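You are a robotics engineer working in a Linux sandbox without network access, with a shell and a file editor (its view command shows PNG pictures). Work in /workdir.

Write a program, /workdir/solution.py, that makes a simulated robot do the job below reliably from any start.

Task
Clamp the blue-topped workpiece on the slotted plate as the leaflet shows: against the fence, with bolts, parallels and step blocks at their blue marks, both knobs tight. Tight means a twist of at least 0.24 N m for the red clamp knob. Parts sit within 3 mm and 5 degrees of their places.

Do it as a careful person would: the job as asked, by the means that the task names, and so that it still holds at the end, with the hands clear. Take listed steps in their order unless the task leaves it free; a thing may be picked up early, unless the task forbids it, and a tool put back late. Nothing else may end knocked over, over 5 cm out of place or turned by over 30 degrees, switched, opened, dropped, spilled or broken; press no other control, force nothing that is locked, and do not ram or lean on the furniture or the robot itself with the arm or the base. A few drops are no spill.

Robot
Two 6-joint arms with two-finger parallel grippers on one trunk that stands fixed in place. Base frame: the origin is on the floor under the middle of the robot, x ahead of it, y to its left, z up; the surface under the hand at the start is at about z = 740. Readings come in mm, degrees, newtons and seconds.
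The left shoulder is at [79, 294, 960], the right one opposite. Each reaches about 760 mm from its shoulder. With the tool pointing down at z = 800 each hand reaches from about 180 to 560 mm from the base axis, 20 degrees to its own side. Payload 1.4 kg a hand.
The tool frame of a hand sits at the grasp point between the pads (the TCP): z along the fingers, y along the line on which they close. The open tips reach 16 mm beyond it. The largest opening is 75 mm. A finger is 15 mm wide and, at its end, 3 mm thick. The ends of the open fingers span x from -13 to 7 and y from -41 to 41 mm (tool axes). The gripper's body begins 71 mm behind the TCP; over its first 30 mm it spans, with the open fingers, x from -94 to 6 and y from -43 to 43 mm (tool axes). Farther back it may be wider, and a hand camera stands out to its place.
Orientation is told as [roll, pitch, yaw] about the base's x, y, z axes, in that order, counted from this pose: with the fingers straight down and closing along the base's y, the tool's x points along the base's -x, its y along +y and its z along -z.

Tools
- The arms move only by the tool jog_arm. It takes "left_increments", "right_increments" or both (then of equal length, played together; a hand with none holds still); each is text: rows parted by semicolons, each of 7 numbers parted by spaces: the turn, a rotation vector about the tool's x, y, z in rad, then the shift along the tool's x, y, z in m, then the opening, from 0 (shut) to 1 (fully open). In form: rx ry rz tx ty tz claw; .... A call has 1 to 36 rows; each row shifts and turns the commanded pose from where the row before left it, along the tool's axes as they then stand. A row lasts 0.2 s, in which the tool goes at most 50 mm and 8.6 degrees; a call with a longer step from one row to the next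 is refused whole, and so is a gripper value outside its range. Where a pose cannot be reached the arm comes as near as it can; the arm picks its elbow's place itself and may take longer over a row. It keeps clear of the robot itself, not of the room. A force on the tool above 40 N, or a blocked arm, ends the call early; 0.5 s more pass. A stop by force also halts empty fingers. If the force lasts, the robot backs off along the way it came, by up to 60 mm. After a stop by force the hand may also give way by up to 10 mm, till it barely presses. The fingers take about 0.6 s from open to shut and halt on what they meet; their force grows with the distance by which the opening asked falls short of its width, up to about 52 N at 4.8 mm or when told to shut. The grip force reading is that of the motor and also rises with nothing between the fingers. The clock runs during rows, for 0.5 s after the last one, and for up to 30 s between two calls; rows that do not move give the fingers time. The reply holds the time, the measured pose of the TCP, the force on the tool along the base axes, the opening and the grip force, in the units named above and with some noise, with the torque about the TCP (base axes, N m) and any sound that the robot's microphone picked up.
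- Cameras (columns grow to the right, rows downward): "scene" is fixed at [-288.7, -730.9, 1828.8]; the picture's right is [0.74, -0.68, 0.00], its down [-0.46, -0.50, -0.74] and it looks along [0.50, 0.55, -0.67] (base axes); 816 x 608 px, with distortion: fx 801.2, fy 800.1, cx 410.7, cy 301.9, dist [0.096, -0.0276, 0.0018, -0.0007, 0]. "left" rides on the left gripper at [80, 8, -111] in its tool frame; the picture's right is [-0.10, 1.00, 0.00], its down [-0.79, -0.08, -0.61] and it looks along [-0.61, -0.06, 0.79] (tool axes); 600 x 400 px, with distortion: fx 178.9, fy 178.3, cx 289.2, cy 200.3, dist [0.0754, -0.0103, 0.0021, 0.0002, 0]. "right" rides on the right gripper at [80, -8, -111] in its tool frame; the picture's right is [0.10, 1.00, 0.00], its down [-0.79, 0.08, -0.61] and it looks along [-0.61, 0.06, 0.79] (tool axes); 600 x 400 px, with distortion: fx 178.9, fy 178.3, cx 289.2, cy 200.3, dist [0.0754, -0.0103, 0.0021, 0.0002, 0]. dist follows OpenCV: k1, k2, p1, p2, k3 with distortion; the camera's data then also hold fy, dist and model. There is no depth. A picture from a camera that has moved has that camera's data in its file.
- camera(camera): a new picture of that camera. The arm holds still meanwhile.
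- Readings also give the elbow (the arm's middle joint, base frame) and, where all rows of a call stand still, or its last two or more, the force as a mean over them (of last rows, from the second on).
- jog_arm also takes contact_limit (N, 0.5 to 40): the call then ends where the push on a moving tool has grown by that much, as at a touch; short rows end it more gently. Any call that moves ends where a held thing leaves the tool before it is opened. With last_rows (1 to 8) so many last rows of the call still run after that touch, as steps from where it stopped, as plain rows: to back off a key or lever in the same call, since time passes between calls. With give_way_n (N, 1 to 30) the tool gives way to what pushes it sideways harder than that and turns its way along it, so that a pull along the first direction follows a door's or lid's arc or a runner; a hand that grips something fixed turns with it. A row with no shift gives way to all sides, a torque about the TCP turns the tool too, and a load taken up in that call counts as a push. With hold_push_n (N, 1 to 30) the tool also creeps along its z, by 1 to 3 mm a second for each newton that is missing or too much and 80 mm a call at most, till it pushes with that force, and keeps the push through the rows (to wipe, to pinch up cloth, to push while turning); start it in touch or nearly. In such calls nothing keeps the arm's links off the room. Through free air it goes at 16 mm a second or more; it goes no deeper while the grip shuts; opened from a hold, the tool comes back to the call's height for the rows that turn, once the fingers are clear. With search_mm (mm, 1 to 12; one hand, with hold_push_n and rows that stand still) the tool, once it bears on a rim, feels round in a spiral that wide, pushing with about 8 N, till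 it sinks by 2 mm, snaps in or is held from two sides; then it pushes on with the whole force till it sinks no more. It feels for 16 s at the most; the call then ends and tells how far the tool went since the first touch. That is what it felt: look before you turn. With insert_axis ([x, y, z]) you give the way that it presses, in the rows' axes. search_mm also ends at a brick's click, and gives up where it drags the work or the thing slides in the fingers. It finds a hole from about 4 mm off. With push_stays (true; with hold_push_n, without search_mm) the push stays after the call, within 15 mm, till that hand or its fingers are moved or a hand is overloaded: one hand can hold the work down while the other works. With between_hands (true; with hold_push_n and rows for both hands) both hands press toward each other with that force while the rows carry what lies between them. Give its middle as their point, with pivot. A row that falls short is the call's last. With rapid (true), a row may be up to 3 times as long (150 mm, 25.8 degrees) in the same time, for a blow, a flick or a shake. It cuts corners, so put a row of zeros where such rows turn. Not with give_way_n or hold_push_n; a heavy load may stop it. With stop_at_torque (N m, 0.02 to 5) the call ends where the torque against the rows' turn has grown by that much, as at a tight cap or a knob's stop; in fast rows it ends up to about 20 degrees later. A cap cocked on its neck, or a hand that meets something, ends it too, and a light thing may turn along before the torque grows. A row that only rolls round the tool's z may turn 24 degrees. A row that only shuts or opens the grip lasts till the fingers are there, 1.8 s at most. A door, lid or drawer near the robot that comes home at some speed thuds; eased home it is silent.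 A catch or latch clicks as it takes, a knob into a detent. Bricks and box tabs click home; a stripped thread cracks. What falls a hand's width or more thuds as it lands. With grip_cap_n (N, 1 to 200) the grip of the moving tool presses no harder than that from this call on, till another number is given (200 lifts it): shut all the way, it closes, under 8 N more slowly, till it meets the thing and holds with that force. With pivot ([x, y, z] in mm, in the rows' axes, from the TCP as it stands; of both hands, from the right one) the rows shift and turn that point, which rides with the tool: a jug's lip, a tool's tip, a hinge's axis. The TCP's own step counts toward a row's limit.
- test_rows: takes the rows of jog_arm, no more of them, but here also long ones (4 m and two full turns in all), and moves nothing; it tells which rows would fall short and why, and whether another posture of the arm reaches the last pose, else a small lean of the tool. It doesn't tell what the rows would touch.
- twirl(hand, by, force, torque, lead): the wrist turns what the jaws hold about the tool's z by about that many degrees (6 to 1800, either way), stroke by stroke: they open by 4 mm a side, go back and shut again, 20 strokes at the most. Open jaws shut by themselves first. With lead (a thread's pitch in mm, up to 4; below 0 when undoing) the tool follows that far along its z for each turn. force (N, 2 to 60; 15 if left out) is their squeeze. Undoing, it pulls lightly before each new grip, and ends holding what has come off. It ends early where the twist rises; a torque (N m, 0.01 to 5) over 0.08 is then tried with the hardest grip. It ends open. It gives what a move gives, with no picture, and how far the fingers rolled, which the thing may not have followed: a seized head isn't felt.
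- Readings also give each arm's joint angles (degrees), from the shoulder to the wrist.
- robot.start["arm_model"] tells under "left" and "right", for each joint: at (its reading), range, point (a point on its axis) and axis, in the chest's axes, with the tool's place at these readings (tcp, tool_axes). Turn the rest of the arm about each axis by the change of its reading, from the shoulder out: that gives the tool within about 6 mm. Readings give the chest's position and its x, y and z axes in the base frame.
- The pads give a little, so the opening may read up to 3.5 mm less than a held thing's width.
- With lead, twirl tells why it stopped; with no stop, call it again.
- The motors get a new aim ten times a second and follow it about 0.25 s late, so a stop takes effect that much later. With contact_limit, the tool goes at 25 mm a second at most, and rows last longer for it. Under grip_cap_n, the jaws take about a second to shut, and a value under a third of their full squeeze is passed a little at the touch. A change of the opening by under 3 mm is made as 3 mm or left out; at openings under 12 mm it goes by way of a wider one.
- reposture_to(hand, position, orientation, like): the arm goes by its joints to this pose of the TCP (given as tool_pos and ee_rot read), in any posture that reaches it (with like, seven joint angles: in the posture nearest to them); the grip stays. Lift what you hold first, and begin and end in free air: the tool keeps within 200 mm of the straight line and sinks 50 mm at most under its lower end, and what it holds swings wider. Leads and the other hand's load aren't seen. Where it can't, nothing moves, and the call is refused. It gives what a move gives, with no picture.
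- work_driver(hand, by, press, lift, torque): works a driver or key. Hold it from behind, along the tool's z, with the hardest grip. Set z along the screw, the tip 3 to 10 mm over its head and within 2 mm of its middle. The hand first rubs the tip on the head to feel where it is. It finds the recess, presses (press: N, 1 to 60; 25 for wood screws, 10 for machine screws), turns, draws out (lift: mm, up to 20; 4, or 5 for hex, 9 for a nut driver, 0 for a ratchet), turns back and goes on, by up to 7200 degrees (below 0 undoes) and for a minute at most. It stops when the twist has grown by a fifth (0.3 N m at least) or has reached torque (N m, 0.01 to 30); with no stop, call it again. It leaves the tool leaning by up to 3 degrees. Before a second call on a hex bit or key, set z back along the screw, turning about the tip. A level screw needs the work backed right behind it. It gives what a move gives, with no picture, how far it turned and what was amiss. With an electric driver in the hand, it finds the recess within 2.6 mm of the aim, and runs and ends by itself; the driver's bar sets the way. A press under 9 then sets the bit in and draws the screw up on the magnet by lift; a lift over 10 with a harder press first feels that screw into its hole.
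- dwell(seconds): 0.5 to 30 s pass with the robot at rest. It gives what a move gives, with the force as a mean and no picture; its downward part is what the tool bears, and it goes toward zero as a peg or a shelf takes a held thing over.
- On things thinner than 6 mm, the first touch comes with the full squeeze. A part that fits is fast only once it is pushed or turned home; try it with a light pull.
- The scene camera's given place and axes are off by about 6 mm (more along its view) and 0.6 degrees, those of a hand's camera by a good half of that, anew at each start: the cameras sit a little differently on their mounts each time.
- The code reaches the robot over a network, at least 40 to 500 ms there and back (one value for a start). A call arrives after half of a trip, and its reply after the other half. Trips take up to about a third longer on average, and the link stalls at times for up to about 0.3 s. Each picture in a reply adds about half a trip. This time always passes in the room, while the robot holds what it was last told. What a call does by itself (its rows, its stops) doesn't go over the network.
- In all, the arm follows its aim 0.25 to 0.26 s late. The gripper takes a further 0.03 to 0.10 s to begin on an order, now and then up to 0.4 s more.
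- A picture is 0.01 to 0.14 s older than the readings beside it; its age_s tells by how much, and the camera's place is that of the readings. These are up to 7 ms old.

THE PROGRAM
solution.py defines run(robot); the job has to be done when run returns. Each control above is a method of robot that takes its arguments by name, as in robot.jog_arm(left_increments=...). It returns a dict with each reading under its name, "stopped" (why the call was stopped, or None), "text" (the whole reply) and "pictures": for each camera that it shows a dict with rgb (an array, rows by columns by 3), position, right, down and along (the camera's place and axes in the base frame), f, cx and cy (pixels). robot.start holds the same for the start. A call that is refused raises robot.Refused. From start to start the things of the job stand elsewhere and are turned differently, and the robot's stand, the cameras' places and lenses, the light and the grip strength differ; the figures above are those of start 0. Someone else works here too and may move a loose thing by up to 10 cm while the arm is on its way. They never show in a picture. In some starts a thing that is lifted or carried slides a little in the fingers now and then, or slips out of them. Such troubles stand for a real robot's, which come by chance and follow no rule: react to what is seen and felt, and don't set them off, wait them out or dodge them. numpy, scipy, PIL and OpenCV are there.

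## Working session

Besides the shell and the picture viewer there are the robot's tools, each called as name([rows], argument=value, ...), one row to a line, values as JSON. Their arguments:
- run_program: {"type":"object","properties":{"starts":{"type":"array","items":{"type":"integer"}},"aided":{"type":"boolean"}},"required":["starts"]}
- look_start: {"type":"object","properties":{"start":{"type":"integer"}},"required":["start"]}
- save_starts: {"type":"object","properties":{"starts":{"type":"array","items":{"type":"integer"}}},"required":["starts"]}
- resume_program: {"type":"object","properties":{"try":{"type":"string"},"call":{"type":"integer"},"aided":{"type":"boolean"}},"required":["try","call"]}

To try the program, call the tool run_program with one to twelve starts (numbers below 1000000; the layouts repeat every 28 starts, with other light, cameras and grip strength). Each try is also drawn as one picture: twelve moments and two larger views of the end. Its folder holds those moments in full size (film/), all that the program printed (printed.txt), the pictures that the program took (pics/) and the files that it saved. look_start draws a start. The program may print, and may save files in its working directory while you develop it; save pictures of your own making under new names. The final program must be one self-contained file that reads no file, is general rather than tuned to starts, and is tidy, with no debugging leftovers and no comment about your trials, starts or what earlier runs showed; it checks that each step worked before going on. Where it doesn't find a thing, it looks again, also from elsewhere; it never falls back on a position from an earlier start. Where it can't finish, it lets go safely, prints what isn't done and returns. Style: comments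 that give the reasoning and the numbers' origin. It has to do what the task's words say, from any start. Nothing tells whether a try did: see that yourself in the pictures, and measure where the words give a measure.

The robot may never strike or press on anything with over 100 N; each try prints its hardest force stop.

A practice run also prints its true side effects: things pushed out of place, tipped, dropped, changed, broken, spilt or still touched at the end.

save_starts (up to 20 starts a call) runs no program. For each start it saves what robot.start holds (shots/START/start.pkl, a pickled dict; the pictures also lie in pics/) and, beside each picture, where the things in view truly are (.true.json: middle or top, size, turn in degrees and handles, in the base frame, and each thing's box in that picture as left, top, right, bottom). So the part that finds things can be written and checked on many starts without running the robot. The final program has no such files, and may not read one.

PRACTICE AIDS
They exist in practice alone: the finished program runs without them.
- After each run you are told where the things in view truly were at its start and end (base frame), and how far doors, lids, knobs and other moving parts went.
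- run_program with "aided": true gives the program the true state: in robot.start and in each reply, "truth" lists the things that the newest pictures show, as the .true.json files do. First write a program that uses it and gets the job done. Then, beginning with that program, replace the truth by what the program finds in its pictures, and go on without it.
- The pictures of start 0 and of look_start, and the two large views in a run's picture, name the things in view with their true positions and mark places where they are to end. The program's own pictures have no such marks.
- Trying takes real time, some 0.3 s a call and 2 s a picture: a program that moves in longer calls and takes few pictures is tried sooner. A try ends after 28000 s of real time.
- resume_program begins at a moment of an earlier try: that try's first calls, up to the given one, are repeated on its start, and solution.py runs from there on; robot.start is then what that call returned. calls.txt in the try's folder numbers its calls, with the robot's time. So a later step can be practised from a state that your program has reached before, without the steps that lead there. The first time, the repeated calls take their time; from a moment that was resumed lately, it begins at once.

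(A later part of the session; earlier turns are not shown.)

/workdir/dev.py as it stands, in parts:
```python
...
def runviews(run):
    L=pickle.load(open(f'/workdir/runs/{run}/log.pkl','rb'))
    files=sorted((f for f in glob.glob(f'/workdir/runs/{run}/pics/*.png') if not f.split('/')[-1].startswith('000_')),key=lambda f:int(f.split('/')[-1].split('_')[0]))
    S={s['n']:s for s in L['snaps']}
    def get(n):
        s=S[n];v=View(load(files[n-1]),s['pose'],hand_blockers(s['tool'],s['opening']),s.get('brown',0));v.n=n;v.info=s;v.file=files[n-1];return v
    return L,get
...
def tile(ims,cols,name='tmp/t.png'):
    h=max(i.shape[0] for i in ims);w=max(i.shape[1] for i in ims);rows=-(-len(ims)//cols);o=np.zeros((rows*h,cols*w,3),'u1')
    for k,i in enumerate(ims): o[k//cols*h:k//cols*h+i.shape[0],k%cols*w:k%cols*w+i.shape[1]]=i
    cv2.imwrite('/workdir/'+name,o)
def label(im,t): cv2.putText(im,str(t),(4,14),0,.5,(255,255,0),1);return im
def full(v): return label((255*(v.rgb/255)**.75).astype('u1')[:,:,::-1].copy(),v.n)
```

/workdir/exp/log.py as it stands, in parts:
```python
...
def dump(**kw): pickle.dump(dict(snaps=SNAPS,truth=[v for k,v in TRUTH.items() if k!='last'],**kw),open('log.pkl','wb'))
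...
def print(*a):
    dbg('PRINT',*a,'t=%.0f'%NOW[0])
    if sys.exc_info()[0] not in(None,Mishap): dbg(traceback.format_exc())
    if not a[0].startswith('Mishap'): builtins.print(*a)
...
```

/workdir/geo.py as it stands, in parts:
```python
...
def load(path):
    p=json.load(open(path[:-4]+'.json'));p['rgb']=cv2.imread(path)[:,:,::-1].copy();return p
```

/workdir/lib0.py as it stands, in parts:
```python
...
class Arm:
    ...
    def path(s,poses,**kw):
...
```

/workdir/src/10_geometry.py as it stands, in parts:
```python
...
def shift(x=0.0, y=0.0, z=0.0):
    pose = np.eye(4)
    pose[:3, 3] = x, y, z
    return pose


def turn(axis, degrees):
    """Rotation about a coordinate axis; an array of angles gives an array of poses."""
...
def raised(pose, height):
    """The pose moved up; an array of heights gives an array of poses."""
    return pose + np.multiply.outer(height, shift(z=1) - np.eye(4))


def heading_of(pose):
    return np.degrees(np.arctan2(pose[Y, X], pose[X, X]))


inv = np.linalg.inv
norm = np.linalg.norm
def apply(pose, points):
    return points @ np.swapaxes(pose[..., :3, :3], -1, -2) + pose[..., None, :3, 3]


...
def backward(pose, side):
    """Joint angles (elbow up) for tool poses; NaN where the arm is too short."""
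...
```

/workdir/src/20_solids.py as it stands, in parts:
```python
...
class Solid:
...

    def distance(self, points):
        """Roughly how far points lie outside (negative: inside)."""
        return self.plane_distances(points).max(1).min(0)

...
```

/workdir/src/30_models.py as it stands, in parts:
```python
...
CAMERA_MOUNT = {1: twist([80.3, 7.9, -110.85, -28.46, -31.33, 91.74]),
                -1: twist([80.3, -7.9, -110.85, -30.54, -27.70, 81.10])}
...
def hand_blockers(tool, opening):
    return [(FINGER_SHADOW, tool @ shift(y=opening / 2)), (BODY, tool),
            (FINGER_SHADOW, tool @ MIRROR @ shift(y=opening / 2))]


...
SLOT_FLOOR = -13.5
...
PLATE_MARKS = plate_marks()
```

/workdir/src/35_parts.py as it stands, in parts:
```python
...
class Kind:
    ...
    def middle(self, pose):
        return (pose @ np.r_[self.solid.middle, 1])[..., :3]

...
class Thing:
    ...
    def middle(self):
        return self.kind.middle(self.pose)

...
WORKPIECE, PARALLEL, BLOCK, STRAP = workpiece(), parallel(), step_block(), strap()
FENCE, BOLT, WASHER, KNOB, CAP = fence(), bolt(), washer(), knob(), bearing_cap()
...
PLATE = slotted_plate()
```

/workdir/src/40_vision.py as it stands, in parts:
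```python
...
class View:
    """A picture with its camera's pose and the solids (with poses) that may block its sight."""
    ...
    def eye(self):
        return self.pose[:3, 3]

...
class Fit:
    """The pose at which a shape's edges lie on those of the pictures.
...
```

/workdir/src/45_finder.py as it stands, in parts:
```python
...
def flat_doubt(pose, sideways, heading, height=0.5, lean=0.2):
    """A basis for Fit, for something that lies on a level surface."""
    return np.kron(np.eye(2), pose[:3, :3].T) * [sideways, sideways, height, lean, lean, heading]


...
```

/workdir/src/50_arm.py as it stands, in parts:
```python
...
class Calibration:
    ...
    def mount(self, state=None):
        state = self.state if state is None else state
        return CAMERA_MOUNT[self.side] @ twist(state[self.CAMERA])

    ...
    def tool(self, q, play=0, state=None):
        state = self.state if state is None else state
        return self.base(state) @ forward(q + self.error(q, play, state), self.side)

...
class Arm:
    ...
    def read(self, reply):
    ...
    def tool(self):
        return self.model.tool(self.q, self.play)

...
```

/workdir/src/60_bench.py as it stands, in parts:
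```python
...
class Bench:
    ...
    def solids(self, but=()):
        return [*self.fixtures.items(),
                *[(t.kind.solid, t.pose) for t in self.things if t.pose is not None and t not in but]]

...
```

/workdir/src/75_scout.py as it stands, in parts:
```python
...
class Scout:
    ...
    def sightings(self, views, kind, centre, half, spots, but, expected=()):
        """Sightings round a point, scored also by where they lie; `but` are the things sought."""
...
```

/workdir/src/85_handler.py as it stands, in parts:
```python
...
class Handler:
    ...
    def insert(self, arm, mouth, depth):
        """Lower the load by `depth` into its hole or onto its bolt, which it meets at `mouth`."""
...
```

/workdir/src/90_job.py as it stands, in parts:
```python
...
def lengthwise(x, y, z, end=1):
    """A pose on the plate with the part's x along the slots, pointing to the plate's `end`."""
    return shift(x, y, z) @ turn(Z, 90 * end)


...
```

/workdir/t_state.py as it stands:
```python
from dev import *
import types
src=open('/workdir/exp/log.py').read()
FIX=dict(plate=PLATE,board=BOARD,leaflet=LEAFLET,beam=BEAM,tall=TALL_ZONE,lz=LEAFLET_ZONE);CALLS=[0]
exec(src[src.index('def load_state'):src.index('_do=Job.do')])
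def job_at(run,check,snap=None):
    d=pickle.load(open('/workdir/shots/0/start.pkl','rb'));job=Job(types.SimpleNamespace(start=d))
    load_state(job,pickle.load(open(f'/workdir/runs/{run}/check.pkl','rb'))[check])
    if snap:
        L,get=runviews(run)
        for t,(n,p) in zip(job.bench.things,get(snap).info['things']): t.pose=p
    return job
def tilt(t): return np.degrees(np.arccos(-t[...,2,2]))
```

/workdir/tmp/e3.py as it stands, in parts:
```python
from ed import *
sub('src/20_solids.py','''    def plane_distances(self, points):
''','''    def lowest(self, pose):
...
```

```bash
cd /workdir && export OMP_NUM_THREADS=1 && cat > t_rim.py <<'E'
from t_state import *
job=job_at('055_start409','strap-1');L,get=runviews('055_start409')
S=L['snaps'];straps=[t for t in job.bench.things if t.kind is STRAP];A=min(straps,key=lambda t:norm(t.middle));
def rebuild(f,opening=41):
    p=load(f);name='left' if 'left' in f else 'right';arm=job.rig.arms[name=='right'];side=arm.side
    pose=shift(*p['position']);pose[:3,:3]=Rotation.from_matrix(np.c_[p['right'],p['down'],p['along']]).as_matrix()
    q=backward(pose@inv(CAMERA_MOUNT[side]),side);tool=arm.model.tool(q);cam=tool@arm.model.mount()
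    v=View(p,cam,hand_blockers(tool,opening),arm.brown)
    F=Fit([v],PLATE_MARKS,np.eye(4),np.diag([2,2,3,.5,.5,.5]),job.bench.solids()[1:])
    if F.count>150 and F.support>.5: cam=inv(F.pose)@cam;tool=inv(F.pose)@tool
    v=View(p,cam,hand_blockers(tool,opening),arm.brown);v.n=f.split('/')[-1][:3];v.tool=tool;v.F=F;return v
if __name__=='__main__':
    V=[rebuild(f) for f in sorted(glob.glob('runs/054_start409/pics/5[2-8]*.png'))]
    for v in V: print(v.n,v.F.count,'%.2f'%v.F.support,'eye',v.eye.round(),'tcp',v.tool[:3,3].round())
    pickle.dump([v.n for v in V],open('tmp/x.pkl','wb'))
    tile([cv2.resize(full(v),(450,300)) for v in V[-16:]],4)
E
python t_rim.py
```

```text
526 0 0.00 eye [ 86. 192.  77.] tcp [202. 253.  37.]
529 610 0.86 eye [  3. 229. 135.] tcp [-5. 98. 95.]
532 428 0.90 eye [  7. 223.  63.] tcp [-2. 91. 27.]
534 428 0.89 eye [  9. 224.  66.] tcp [ 1. 92. 30.]
536 395 0.92 eye [  9. 225.  62.] tcp [ 1. 93. 26.]
538 426 0.90 eye [ 10. 223.  64.] tcp [ 2. 91. 28.]
543 420 0.91 eye [  9. 224.  64.] tcp [ 0. 92. 27.]
545 403 0.92 eye [  9. 225.  62.] tcp [ 0. 92. 25.]
550 583 0.88 eye [ 15. 221. 115.] tcp [ 8. 88. 82.]
553 504 0.90 eye [-15. 156. 130.] tcp [11. 30. 81.]
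556 356 0.83 eye [-72.  55. 133.] tcp [42. 76. 59.]
561 361 0.83 eye [-71. -28. 128.] tcp [ 45. -53.  46.]
564 428 0.85 eye [ -47. -108.  127.] tcp [ 66. -69.  47.]
569 391 0.92 eye [-76. 223. 120.] tcp [-26. 121.  44.]
573 249 0.79 eye [-104.   62.   76.] tcp [ -3. 150.  45.]
577 519 0.85 eye [-121.  145.  151.] tcp [-38. 136.  42.]
579 414 0.84 eye [-122.  146.  130.] tcp [-41. 138.  20.]
585 365 0.78 eye [-121.  147.  114.] tcp [-39. 138.   4.]
```

View /workdir/tmp/t.png

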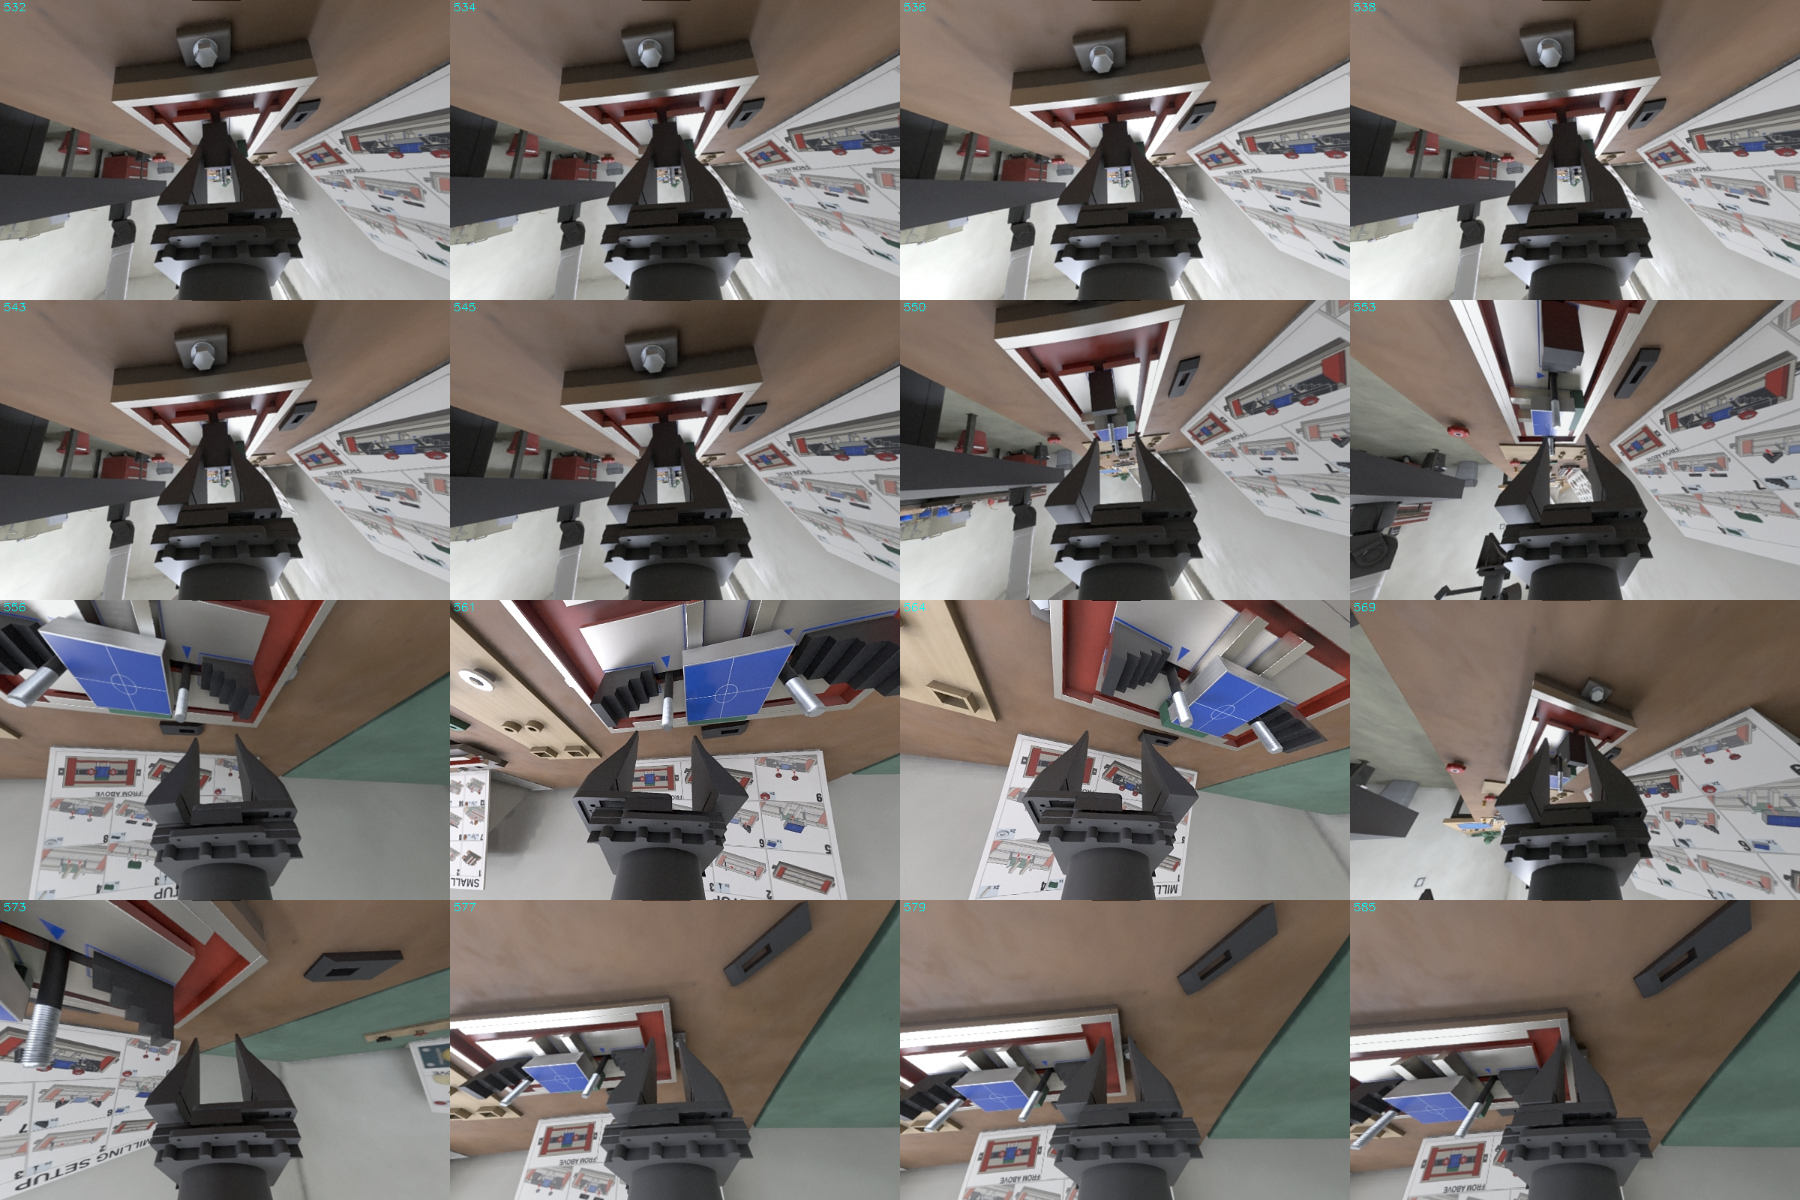

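```bash
cd /workdir && export OMP_NUM_THREADS=1 && python - <<'E'
from t_rim import *
V=[rebuild('runs/054_start409/pics/%d_left.png'%n) for n in (569,573)]
A.pose=None
def share(kind,pose,d=2.5): return (PLATE.distance(apply(pose,kind.skin))<-d).mean()
for exp in ([],[shift(-10,143,-12)@turn(X,90)],[shift(-20,143,-12)@turn(X,90)],[shift(0,143,-14)@turn(X,90)]):
  for s in job.scout.sightings(V,STRAP,np.array([-10,138,-12.]),35,2,[A],exp):
    print('%.2f c %.2f s %.2f'%(s.score,s.contrast,s.fit.support),s.middle.round(),s.pose[2,:3].round(2),'in plate %.2f %.2f'%(share(STRAP,s.pose),share(STRAP,s.pose,1)))
print('bolt',share(BOLT,lengthwise(0,43,SLOT_FLOOR)),share(BOLT,lengthwise(0,43,SLOT_FLOOR-2)),'fence',share(FENCE,lengthwise(32,0,-10)),share(FENCE,lengthwise(32,0,-12)))
for k in (WASHER,STRAP,PARALLEL,KNOB,BLOCK): print(k.name,[round(share(k,shift(25,0,-d)),2) for d in (2,3,4,5)])
print(open('src/20_solids.py').read()[open('src/20_solids.py').read().index('def distance'):][:500])
E
python - <<'E'
import sys; sys.path.insert(0,'/workdir')
import os; os.chdir('/workdir')
from t_rim import *
fs=sorted(glob.glob('runs/054_start409/pics/*_left.png'),key=lambda f:int(f.split('/')[-1].split('_')[0]))[1:19]
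tile([label(cv2.resize(cv2.imread(f),(360,240)),f.split('/')[-1][:3]) for f in fs[3:]],5)
E
```

```text
1.02 c 0.11 s 0.99 [-28. 138. -13.] [0. 1. 0.] in plate 0.30 0.48
0.22 c 0.20 s 0.10 [-15. 166.   2.] [-1.  0. -0.] in plate 0.04 0.05
0.00 c 0.00 s 0.00 [  2. 147. -25.] [0. 0. 1.] in plate 0.25 0.35
0.00 c 0.00 s 0.00 [-16. 141. -25.] [0. 0. 1.] in plate 0.34 0.45
1.02 c 0.11 s 0.99 [-28. 138. -13.] [0. 1. 0.] in plate 0.30 0.48
0.22 c 0.20 s 0.10 [-15. 166.   2.] [-1.  0. -0.] in plate 0.04 0.05
0.00 c 0.00 s 0.00 [  2. 147. -25.] [0. 0. 1.] in plate 0.25 0.35
0.00 c 0.00 s 0.00 [-16. 141. -25.] [0. 0. 1.] in plate 0.34 0.45
1.02 c 0.11 s 0.99 [-28. 138. -13.] [0. 1. 0.] in plate 0.30 0.48
0.22 c 0.20 s 0.10 [-15. 166.   2.] [-1.  0. -0.] in plate 0.04 0.05
0.00 c 0.00 s 0.00 [  2. 147. -25.] [0. 0. 1.] in plate 0.25 0.35
0.00 c 0.00 s 0.00 [-16. 141. -25.] [0. 0. 1.] in plate 0.34 0.45
1.02 c 0.11 s 0.99 [-28. 138. -13.] [0. 1. 0.] in plate 0.30 0.48
0.22 c 0.20 s 0.10 [-15. 166.   2.] [-1.  0. -0.] in plate 0.04 0.05
0.00 c 0.00 s 0.00 [  2. 147. -25.] [0. 0. 1.] in plate 0.25 0.35
0.00 c 0.00 s 0.00 [-16. 141. -25.] [0. 0. 1.] in plate 0.34 0.45
bolt 0.04524886877828054 0.0 fence 0.07981220657276995 0.06572769953051644
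washer [np.float64(0.0), np.float64(0.5), np.float64(0.5), np.float64(0.5)]
strap [np.float64(0.0), np.float64(0.31), np.float64(0.31), np.float64(0.33)]
parallel [np.float64(0.0), np.float64(0.24), np.float64(0.24), np.float64(0.24)]
knob [np.float64(0.0), np.float64(0.1), np.float64(0.1), np.float64(0.1)]
step block [np.float64(0.0), np.float64(0.14), np.float64(0.14), np.float64(0.18)]
def distance(self, points):
        """Roughly how far points lie outside (negative: inside)."""
        return self.plane_distances(points).max(1).min(0)

    def hides(self, points, eye):
        """Which points have this solid between themselves and the eye."""
        near, far = self.plane_distances(points), self.plane_distances(eye[None])
        with np.errstate(divide="ignore", invalid="ignore"):
            cross = near / (near - far)
        enter = np.where(near > 0, np.where(far < ne
```

View /workdir/tmp/t.png

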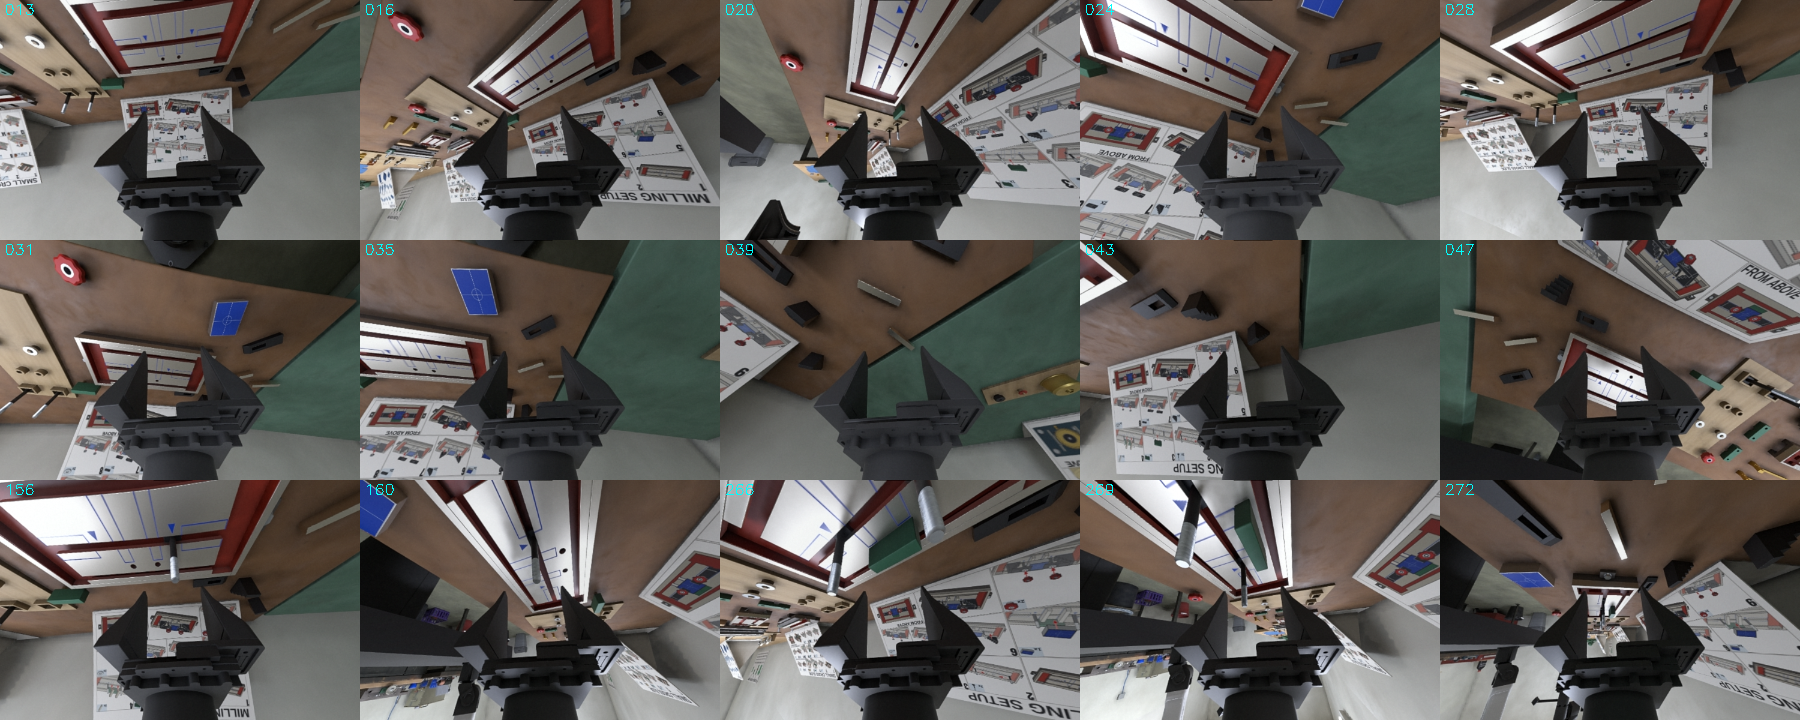

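```bash
cd /workdir && export OMP_NUM_THREADS=1 && cat > t_407.py <<'E'
from t_state import *
job=job_at('055_start407','last')
def share(kind,pose): return (PLATE.distance(apply(raised(pose,3),kind.skin))<-2).mean()
print('phantom',share(STRAP,shift(-28,138,-13)@turn(X,90)@shift(z=-5)),'bolt',[share(BOLT,lengthwise(dx,43,SLOT_FLOOR+dz)).round(2) for dx in (0,1.5) for dz in (-2,0,2)],'fence',share(FENCE,lengthwise(32,0,-12)))
def rebuild(f,opening=41):
    p=load(f);name='left' if 'left' in f else 'right';arm=job.rig.arms[name=='right'];side=arm.side
    pose=shift(*p['position']);pose[:3,:3]=Rotation.from_matrix(np.c_[p['right'],p['down'],p['along']]).as_matrix()
    q=backward(pose@inv(CAMERA_MOUNT[side]),side);tool=arm.model.tool(q);cam=tool@arm.model.mount()
    v=View(p,cam,hand_blockers(tool,opening),arm.brown)
    F=Fit([v],PLATE_MARKS,np.eye(4),np.diag([2,2,3,.5,.5,.5]),job.bench.solids()[1:])
    if F.count>150 and F.support>.5: cam=inv(F.pose)@cam;tool=inv(F.pose)@tool
    v=View(p,cam,hand_blockers(tool,opening),arm.brown);v.n=f.split('/')[-1].split('_')[0];v.tool=tool;v.F=F;v.name=name;return v
fs=sorted(glob.glob('runs/054_start407/pics/*.png'),key=lambda f:int(f.split('/')[-1].split('_')[0]))
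T=job.placed[STRAP,1];W=job.placed[WORKPIECE,0];B=job.placed[BLOCK,1]
if __name__=='__main__':
  print(len(fs))
  for f in fs[-135:]:
    v=rebuild(f)
    if v.F.count<150 or v.F.support<.5 or norm(v.tool[:2,3])>140: continue
    p=lengthwise(0,53,36,1);F=Fit([v],STRAP.solid,p,flat_doubt(p,2,2,.15),job.bench.solids([T]))
    if F.support>.4 and F.count>50: print(v.n,v.name[0],'tcp',v.tool[:3,3].round(),'strap',F.pose[:2,3].round(1),'%.1f s %.2f n %d'%(heading_of(F.pose),F.support,F.count))
E
python t_407.py
```

```text
phantom 0.15217391304347827 bolt [np.float64(0.06), np.float64(0.13), np.float64(0.13), np.float64(0.06), np.float64(0.13), np.float64(0.13)] fence 0.056338028169014086
334
864 l tcp [ 1. 52. 97.] strap [ 2.4 54.3] 91.7 s 0.43 n 79
874 l tcp [-0. 53. 55.] strap [-0.3 53.5] 89.5 s 0.54 n 74
881 l tcp [ 2. 54. 58.] strap [ 2.4 50.9] 89.7 s 0.46 n 71
883 l tcp [ 1. 55. 52.] strap [ 0.9 53.6] 90.1 s 0.63 n 74
887 l tcp [ 3. 54. 76.] strap [ 1.3 53.9] 90.6 s 0.80 n 73
890 l tcp [13. 20. 79.] strap [ 1.1 54.1] 90.7 s 0.84 n 75
893 l tcp [34. 56. 70.] strap [ 1.  54.3] 90.5 s 0.68 n 86
898 r tcp [ 34. -32.  56.] strap [ 0.9 54.5] 90.6 s 0.66 n 82
901 r tcp [ 56. -71.  45.] strap [ 1.1 54.4] 90.6 s 0.83 n 70
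923 r tcp [ -4. -40.  97.] strap [ 1.5 54.1] 89.5 s 0.47 n 58
940 r tcp [-28. -18.  76.] strap [ 1.6 54.5] 90.5 s 0.61 n 68
943 r tcp [ 33. -22.  71.] strap [ 1.1 54.4] 90.4 s 0.61 n 78
948 l tcp [35. 35. 58.] strap [ 0.9 54.4] 90.3 s 0.76 n 87
951 l tcp [61. 60. 49.] strap [ 1.2 54.2] 90.8 s 0.90 n 66
975 r tcp [-1. 46. 98.] strap [ 1.3 54.2] 90.8 s 0.50 n 76
977 r tcp [ 1. 44. 85.] strap [ 1.2 54.4] 90.9 s 0.53 n 73
982 r tcp [ 0. 45. 83.] strap [ 1.2 54.3] 90.9 s 0.56 n 72
988 r tcp [ 4. 45. 77.] strap [ 2.  54.2] 91.7 s 0.48 n 61
990 r tcp [ 1. 44. 82.] strap [ 2.  54.2] 91.7 s 0.48 n 71
993 r tcp [-1. 45. 82.] strap [ 1.9 54.2] 91.6 s 0.52 n 73
1000 r tcp [-1. 45. 84.] strap [ 1.8 54.8] 91.0 s 0.53 n 74
1005 l tcp [18. 17. 76.] strap [ 1.6 54.9] 90.7 s 0.79 n 66
1008 l tcp [30. 59. 77.] strap [ 1.7 54.9] 90.8 s 0.68 n 81
1013 r tcp [ 36. -34.  59.] strap [ 1.5 55. ] 90.7 s 0.64 n 82
1016 r tcp [ 58. -69.  43.] strap [ 1.5 55. ] 90.8 s 0.82 n 70
1036 r tcp [ -0. -42. 103.] strap [ 1.8 54.8] 90.9 s 0.74 n 52
1052 r tcp [ -2. -46. 101.] strap [ 1.8 54.5] 90.7 s 0.61 n 81
1054 r tcp [ -1. -44.  99.] strap [ 1.9 54.5] 90.9 s 0.60 n 81
1068 r tcp [ -2. -45.  72.] strap [ 1.9 54.9] 90.8 s 0.66 n 67
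1080 r tcp [ -0. -44.  72.] strap [ 1.9 54.6] 90.9 s 0.64 n 70
1093 r tcp [ -1. -44.  72.] strap [ 1.8 54.7] 90.8 s 0.60 n 70
1104 r tcp [ -2. -48.  72.] strap [ 1.9 54.6] 91.0 s 0.66 n 68
1118 r tcp [ -2. -44.  72.] strap [ 1.9 54.7] 90.9 s 0.62 n 67
1128 r tcp [ -2. -47.  72.] strap [ 1.8 54.6] 90.9 s 0.65 n 70
1140 r tcp [ -0. -44.  72.] strap [ 1.9 54.9] 90.8 s 0.61 n 70
1153 r tcp [ -3. -47.  73.] strap [ 2.  54.6] 91.0 s 0.65 n 67
1165 r tcp [ -0. -43.  71.] strap [ 1.8 54.6] 90.9 s 0.62 n 68
1177 r tcp [ -2. -44.  72.] strap [ 1.8 54.6] 90.9 s 0.64 n 67
1188 r tcp [ -1. -46.  72.] strap [ 1.8 54.9] 90.7 s 0.67 n 68
1199 r tcp [ -0. -46.  73.] strap [ 1.9 54.6] 90.8 s 0.64 n 71
1211 r tcp [ -1. -46.  72.] strap [ 1.8 55. ] 90.7 s 0.68 n 70
1222 r tcp [ -1. -46.  73.] strap [ 1.9 54.8] 90.8 s 0.63 n 70
1234 r tcp [ -1. -45.  73.] strap [ 1.8 54.7] 90.8 s 0.65 n 70
1246 r tcp [ -1. -43.  72.] strap [ 1.8 54.6] 90.8 s 0.67 n 67
1259 r tcp [ -1. -46.  71.] strap [ 1.8 54.7] 90.8 s 0.67 n 68
1270 r tcp [  0. -46.  72.] strap [ 1.8 54.9] 90.7 s 0.67 n 75
1283 r tcp [ -3. -45.  72.] strap [ 1.8 54.8] 90.9 s 0.62 n 66
1294 r tcp [  2. -45.  72.] strap [ 1.8 54.7] 90.8 s 0.67 n 79
1306 r tcp [ -3. -45.  73.] strap [ 1.8 55. ] 90.9 s 0.68 n 64
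1319 r tcp [ -1. -46.  73.] strap [ 1.7 54.7] 90.7 s 0.66 n 70
1331 r tcp [ -1. -47.  72.] strap [ 1.8 54.9] 90.6 s 0.66 n 71
1342 r tcp [ -1. -45.  71.] strap [ 1.8 54.9] 90.8 s 0.62 n 68
1354 r tcp [ -1. -46.  73.] strap [ 2.1 56.5] 91.7 s 0.58 n 70
1366 r tcp [ -3. -44.  73.] strap [ 3.1 55.8] 92.7 s 0.56 n 64
1374 r tcp [ 37. -32.  90.] strap [ 2.9 55.6] 93.7 s 0.46 n 81
1382 l tcp [36. 36. 59.] strap [ 3.4 55.6] 94.5 s 0.56 n 84
1385 l tcp [60. 60. 50.] strap [ 2.1 53.1] 91.8 s 0.56 n 79
1410 r tcp [ -7.  47. 102.] strap [ 0.3 54.1] 89.2 s 0.52 n 82
1412 r tcp [-2. 45. 89.] strap [ 0.2 54.1] 89.2 s 0.53 n 78
1417 r tcp [-1. 45. 90.] strap [ 0.2 54. ] 89.2 s 0.52 n 77
1424 r tcp [ -0.  45. 104.] strap [ 0.2 54.1] 89.1 s 0.57 n 80
1430 l tcp [-4. 41. 99.] strap [ 3.4 54.4] 93.3 s 0.66 n 78
1432 l tcp [-4. 42. 95.] strap [ 3.4 54.8] 93.7 s 0.58 n 78
1449 l tcp [-2. 43. 74.] strap [ 3.4 54.5] 93.7 s 0.55 n 69
1464 l tcp [-3. 43. 72.] strap [ 2.7 54.6] 93.3 s 0.59 n 67
1476 l tcp [-4. 41. 72.] strap [ 2.9 53.6] 92.2 s 0.65 n 65
1492 l tcp [-3. 41. 72.] strap [ 1.9 51.3] 93.0 s 0.68 n 71
1506 l tcp [-3. 40. 71.] strap [ 3.  51.7] 92.7 s 0.71 n 67
1519 l tcp [-4. 42. 72.] strap [ 2.3 52.2] 92.5 s 0.67 n 70
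1532 l tcp [-2. 40. 72.] strap [ 1.4 52.6] 92.4 s 0.64 n 72
1545 l tcp [-3. 40. 72.] strap [ 0.7 53.1] 92.6 s 0.72 n 71
1560 l tcp [-5. 40. 71.] strap [ 0.2 52.7] 91.9 s 0.68 n 73
1574 l tcp [-4. 41. 72.] strap [ 0.9 52. ] 91.8 s 0.65 n 71
1587 l tcp [-3. 40. 72.] strap [-0.  51.4] 91.1 s 0.75 n 74
1600 l tcp [-4. 41. 71.] strap [ 0.3 51.2] 89.8 s 0.72 n 75
1613 l tcp [-3. 42. 72.] strap [ 0.  51.1] 88.8 s 0.72 n 76
1626 l tcp [-2. 40. 72.] strap [-0.2 51. ] 87.8 s 0.75 n 77
1639 l tcp [-4. 41. 71.] strap [-0.2 50.9] 87.4 s 0.69 n 71
1653 l tcp [-4. 42. 72.] strap [-0.2 50.8] 87.1 s 0.67 n 70
1668 l tcp [ 0. 11. 91.] strap [-0.2 51. ] 87.3 s 0.59 n 73
1671 l tcp [33. 42. 91.] strap [-0.5 50.9] 87.0 s 0.74 n 89
1676 r tcp [-14. -45. 131.] strap [-0.3 50. ] 87.2 s 0.67 n 63
1679 r tcp [ -2. -27. 131.] strap [-0.4 51.1] 86.8 s 0.67 n 80
1684 l tcp [-19.  53. 135.] strap [-0.4 51. ] 87.4 s 0.62 n 81
1687 l tcp [-10.  28. 136.] strap [-0.2 50.8] 87.0 s 0.70 n 80
```

```bash
cd /workdir && export OMP_NUM_THREADS=1 && cat src/80_planner.py | sed -n 1,140p
```

```text
# ---------------------------------------------------------------- planning grasps

def on_finger(points, margin):
    """Which points (tool frame) lie within the finger's outline, seen along the closing axis."""
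    x, z = points[..., X], points[..., Z]
    back = np.interp(z, [-72, -12, 8, FINGER_TIP], [-88, -29.5, -11, FINGER_END])
    return (z < FINGER_TIP + margin) & (x < FINGER_FRONT + margin) & (x > back - margin)


@functools.cache
class Grasps:
    """The ways to hold a kind of part: tool poses in the part's frame, widths and costs."""

    CELL = 1.5
    PAD = (points := grid(np.arange(-30, 7, CELL), [0], np.arange(15.25, -8, -CELL)))[on_finger(points, 0)]

    def __init__(self, kind):
        found = [self.sample(kind, pinch, angle)
                 for pinch in kind.pinches for angle in np.arange(0, 360, 7.5)]
        self.tools, self.widths, self.costs = (np.concatenate(column) for column in zip(*found))

    def sample(self, kind, pinch, angle):
        """The grasps of a pair of faces whose fingers point one way."""
        corners = np.vstack([box(x0, x1, 0, 0, z0, z1) for x0, x1, z0, z1 in pinch.faces])
        local = apply(turn(Y, -angle), corners)
        low, size = local.min(0), np.ptp(local, axis=0)
        depths = np.unique(np.minimum([6, 9, 13, 18, 26, 36, 48, size[Z] - 1.2], size[Z] + 3))
        side = np.clip(size[X] / 2 - 5, 0, 21)
        aside = low[X] + size[X] / 2 + np.linspace(-side, side, 2 * round(side / 7) + 1)
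        tools = np.array([turn(Y, angle) @ shift(x, 0, low[Z] + depth - FINGER_TIP) @ flip
                          for x in aside for depth in depths for flip in turns(2)])
        pad = apply(tools, self.PAD)
        x, z = pad[..., X, None], pad[..., Z, None]
        x0, x1, z0, z1 = pinch.faces.T
        touch = ((x > x0) & (x < x1) & (z > z0) & (z < z1)).any(-1)
        area = touch.sum(1) * self.CELL ** 2 + 1e-6
        centre = (touch[..., None] * pad).sum(1) * self.CELL ** 2 / area[:, None]
        skin = apply(inv(pinch.frame), kind.skin)
        lever = norm((centre - skin.mean(0))[:, ::2], axis=1)
        # The part must stay out of the palm, and its wider places away from the fingers.
        held = apply(inv(tools), skin)
        wider = abs(skin[:, Y]) > pinch.width / 2 + 0.3
        fits = (held[..., Z].min(1) > -52) & ~on_finger(held[:, wider], 1.5).any(1) & (area > 20)
        costs = 50 / np.minimum(area, 160) + lever / 18 + pinch.width ** 2 / 9000
        tools = pinch.frame @ tools
        if kind.faces is not None:
            sight = unit((tools @ CAMERA_MOUNT[1])[:, :3, 3] - kind.solid.middle)
            costs += 1.5 * ramp((sight @ kind.faces.T).max(1), 0.4, 0.2)
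        return tools[fits], np.full(fits.sum(), pinch.width), costs[fits]


class Stop:
    """Somewhere a part is taken from or brought to, with what each grasp costs there.

    `poses` are equally good poses of the part. From each it must also be able to make the
    `moves` (motions in the world frame). Tilting the fingers by `tilt` degrees costs one unit.
    With `closing`, they have to close along that world axis.
    """

    SPARE = 3.5  # mm between a pad and the part as the fingers come and go

    def __init__(self, rig, kind, poses, relief, moves=(), tilt=40, toll=0, closing=None):
        self.rig, self.kind, self.poses, self.relief = rig, kind, poses, relief
        self.grasps = Grasps(kind)
        self.moves = [np.eye(4), *moves]
        tools = poses[:, None] @ self.grasps.tools
        # With a level closing axis the fingers can come and go straight down and up.
        sound = (tools[..., Z, Z] < -0.36) & (abs(tools[..., Z, Y]) < 0.3)
        if closing is not None:
            sound &= abs(tools[..., closing, Y]) > 0.9
        sound[sound] = (tools[sound][:, Z] @ HAND_OUTLINE.T).min(1) > TABLE
        tools = tools[sound]
        lean = np.degrees(np.arccos(-tools[:, Z, Z].clip(-1, 1)))
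        # Near the trunk, the beam may stand between the hand's camera and the part.
        to_base = inv(rig.bench.fixtures[BEAM])
        eyes = (to_base @ raised(tools, 20) @ CAMERA_MOUNT[1])[:, :3, 3]
        toll = toll + 2 * BEAM.hides(eyes, kind.middle(to_base @ poses[0]))
        self.costs = np.full((2,) + sound.shape, np.inf)
        for costs, arm in zip(self.costs, rig.arms):
            q = arm.joints(np.array([*self.moves, shift(z=35)])[:, None] @ tools)
            costs[sound] = (comfort(q).max(0) + 1.5 * stretch(q[0]) + arm.distrust(q[0])
                            + (lean / tilt) ** 2 + toll)
        self.checked = ~np.isfinite(self.costs).any(0)

    def check(self, grasps):
        """Add the cost of tight room to these grasps; that is too slow to do for all."""
        i, j = np.nonzero(~self.checked[:, grasps])
        j = grasps[j]
        self.checked[i, j] = True
        tools = self.poses[i] @ self.grasps.tools[j]
        opening = np.minimum(self.grasps.widths[j] + 2 * self.SPARE, MAX_OPENING)
        room = np.min([self.relief.hand_room(move @ tools, opening, 0.7) for move in self.moves], 0)
        tips = FINGER_SKIN[::12] + opening[:, None, None] * [0, 0.5, 0]
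        litter = self.rig.bench.in_litter(apply(tools, np.hstack([tips, tips * [1, -1, 1]])))
        self.costs[:, i, j] += np.where(room < 0, np.inf, 2.5 / (room.clip(0) + 1) + litter / 4)

    def pose_for(self, arm, grasp):
        return self.poses[self.costs[arm, :, grasp].argmin()]


class Move:
    """The first move on the cheapest way from `origin` to `target`, by way of other stops if
    that pays. Room is checked only along the way that looks best, until that way stands."""

    def __init__(self, origin, target, others=()):
        stops, grasps, self.kind = [target, *others, origin], origin.grasps, origin.kind
        unchecked = True
        while unchecked:
            unchecked = False
            visit = np.array([stop.costs.min(1).ravel() for stop in stops])
            # The cost from each stop to the target; four moves bring any part upright and there.
            onward = np.r_[0, np.full(len(others) + 1, np.inf)]
            for _ in range(4):
                arrive = (visit + onward[:, None])[:-1]
                leave = visit + np.tile(grasps.costs, 2) + arrive.min(0)
                onward[1:] = leave[1:].min(1)
            self.cost, here = onward[-1], len(stops) - 1
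            if np.isinf(self.cost):
                return
            while here:
                best = np.argsort(leave[here])[:120]
                there, (arm, grasp) = arrive[:, best[0]].argmin(), divmod(best[0], len(grasps.costs))
                if stops[here] is origin:
                    self.arm, self.target = origin.rig.arms[arm], stops[there]
                    self.width, self.hold = grasps.widths[grasp], inv(grasps.tools[grasp])
                    self.start, self.end = origin.pose_for(arm, grasp), self.target.pose_for(arm, grasp)
                for stop in (stops[here], stops[there]):
                    if not stop.checked[:, grasp].all():
                        unchecked = True
                        stop.check(np.unique(best[np.isfinite(leave[here, best])] % len(grasps.costs)))
                here = there

    def feasible(self):
        if np.isinf(self.cost):
            raise Mishap(f"neither arm has a way to take a {self.kind.name} as it is needed")
        return self
```

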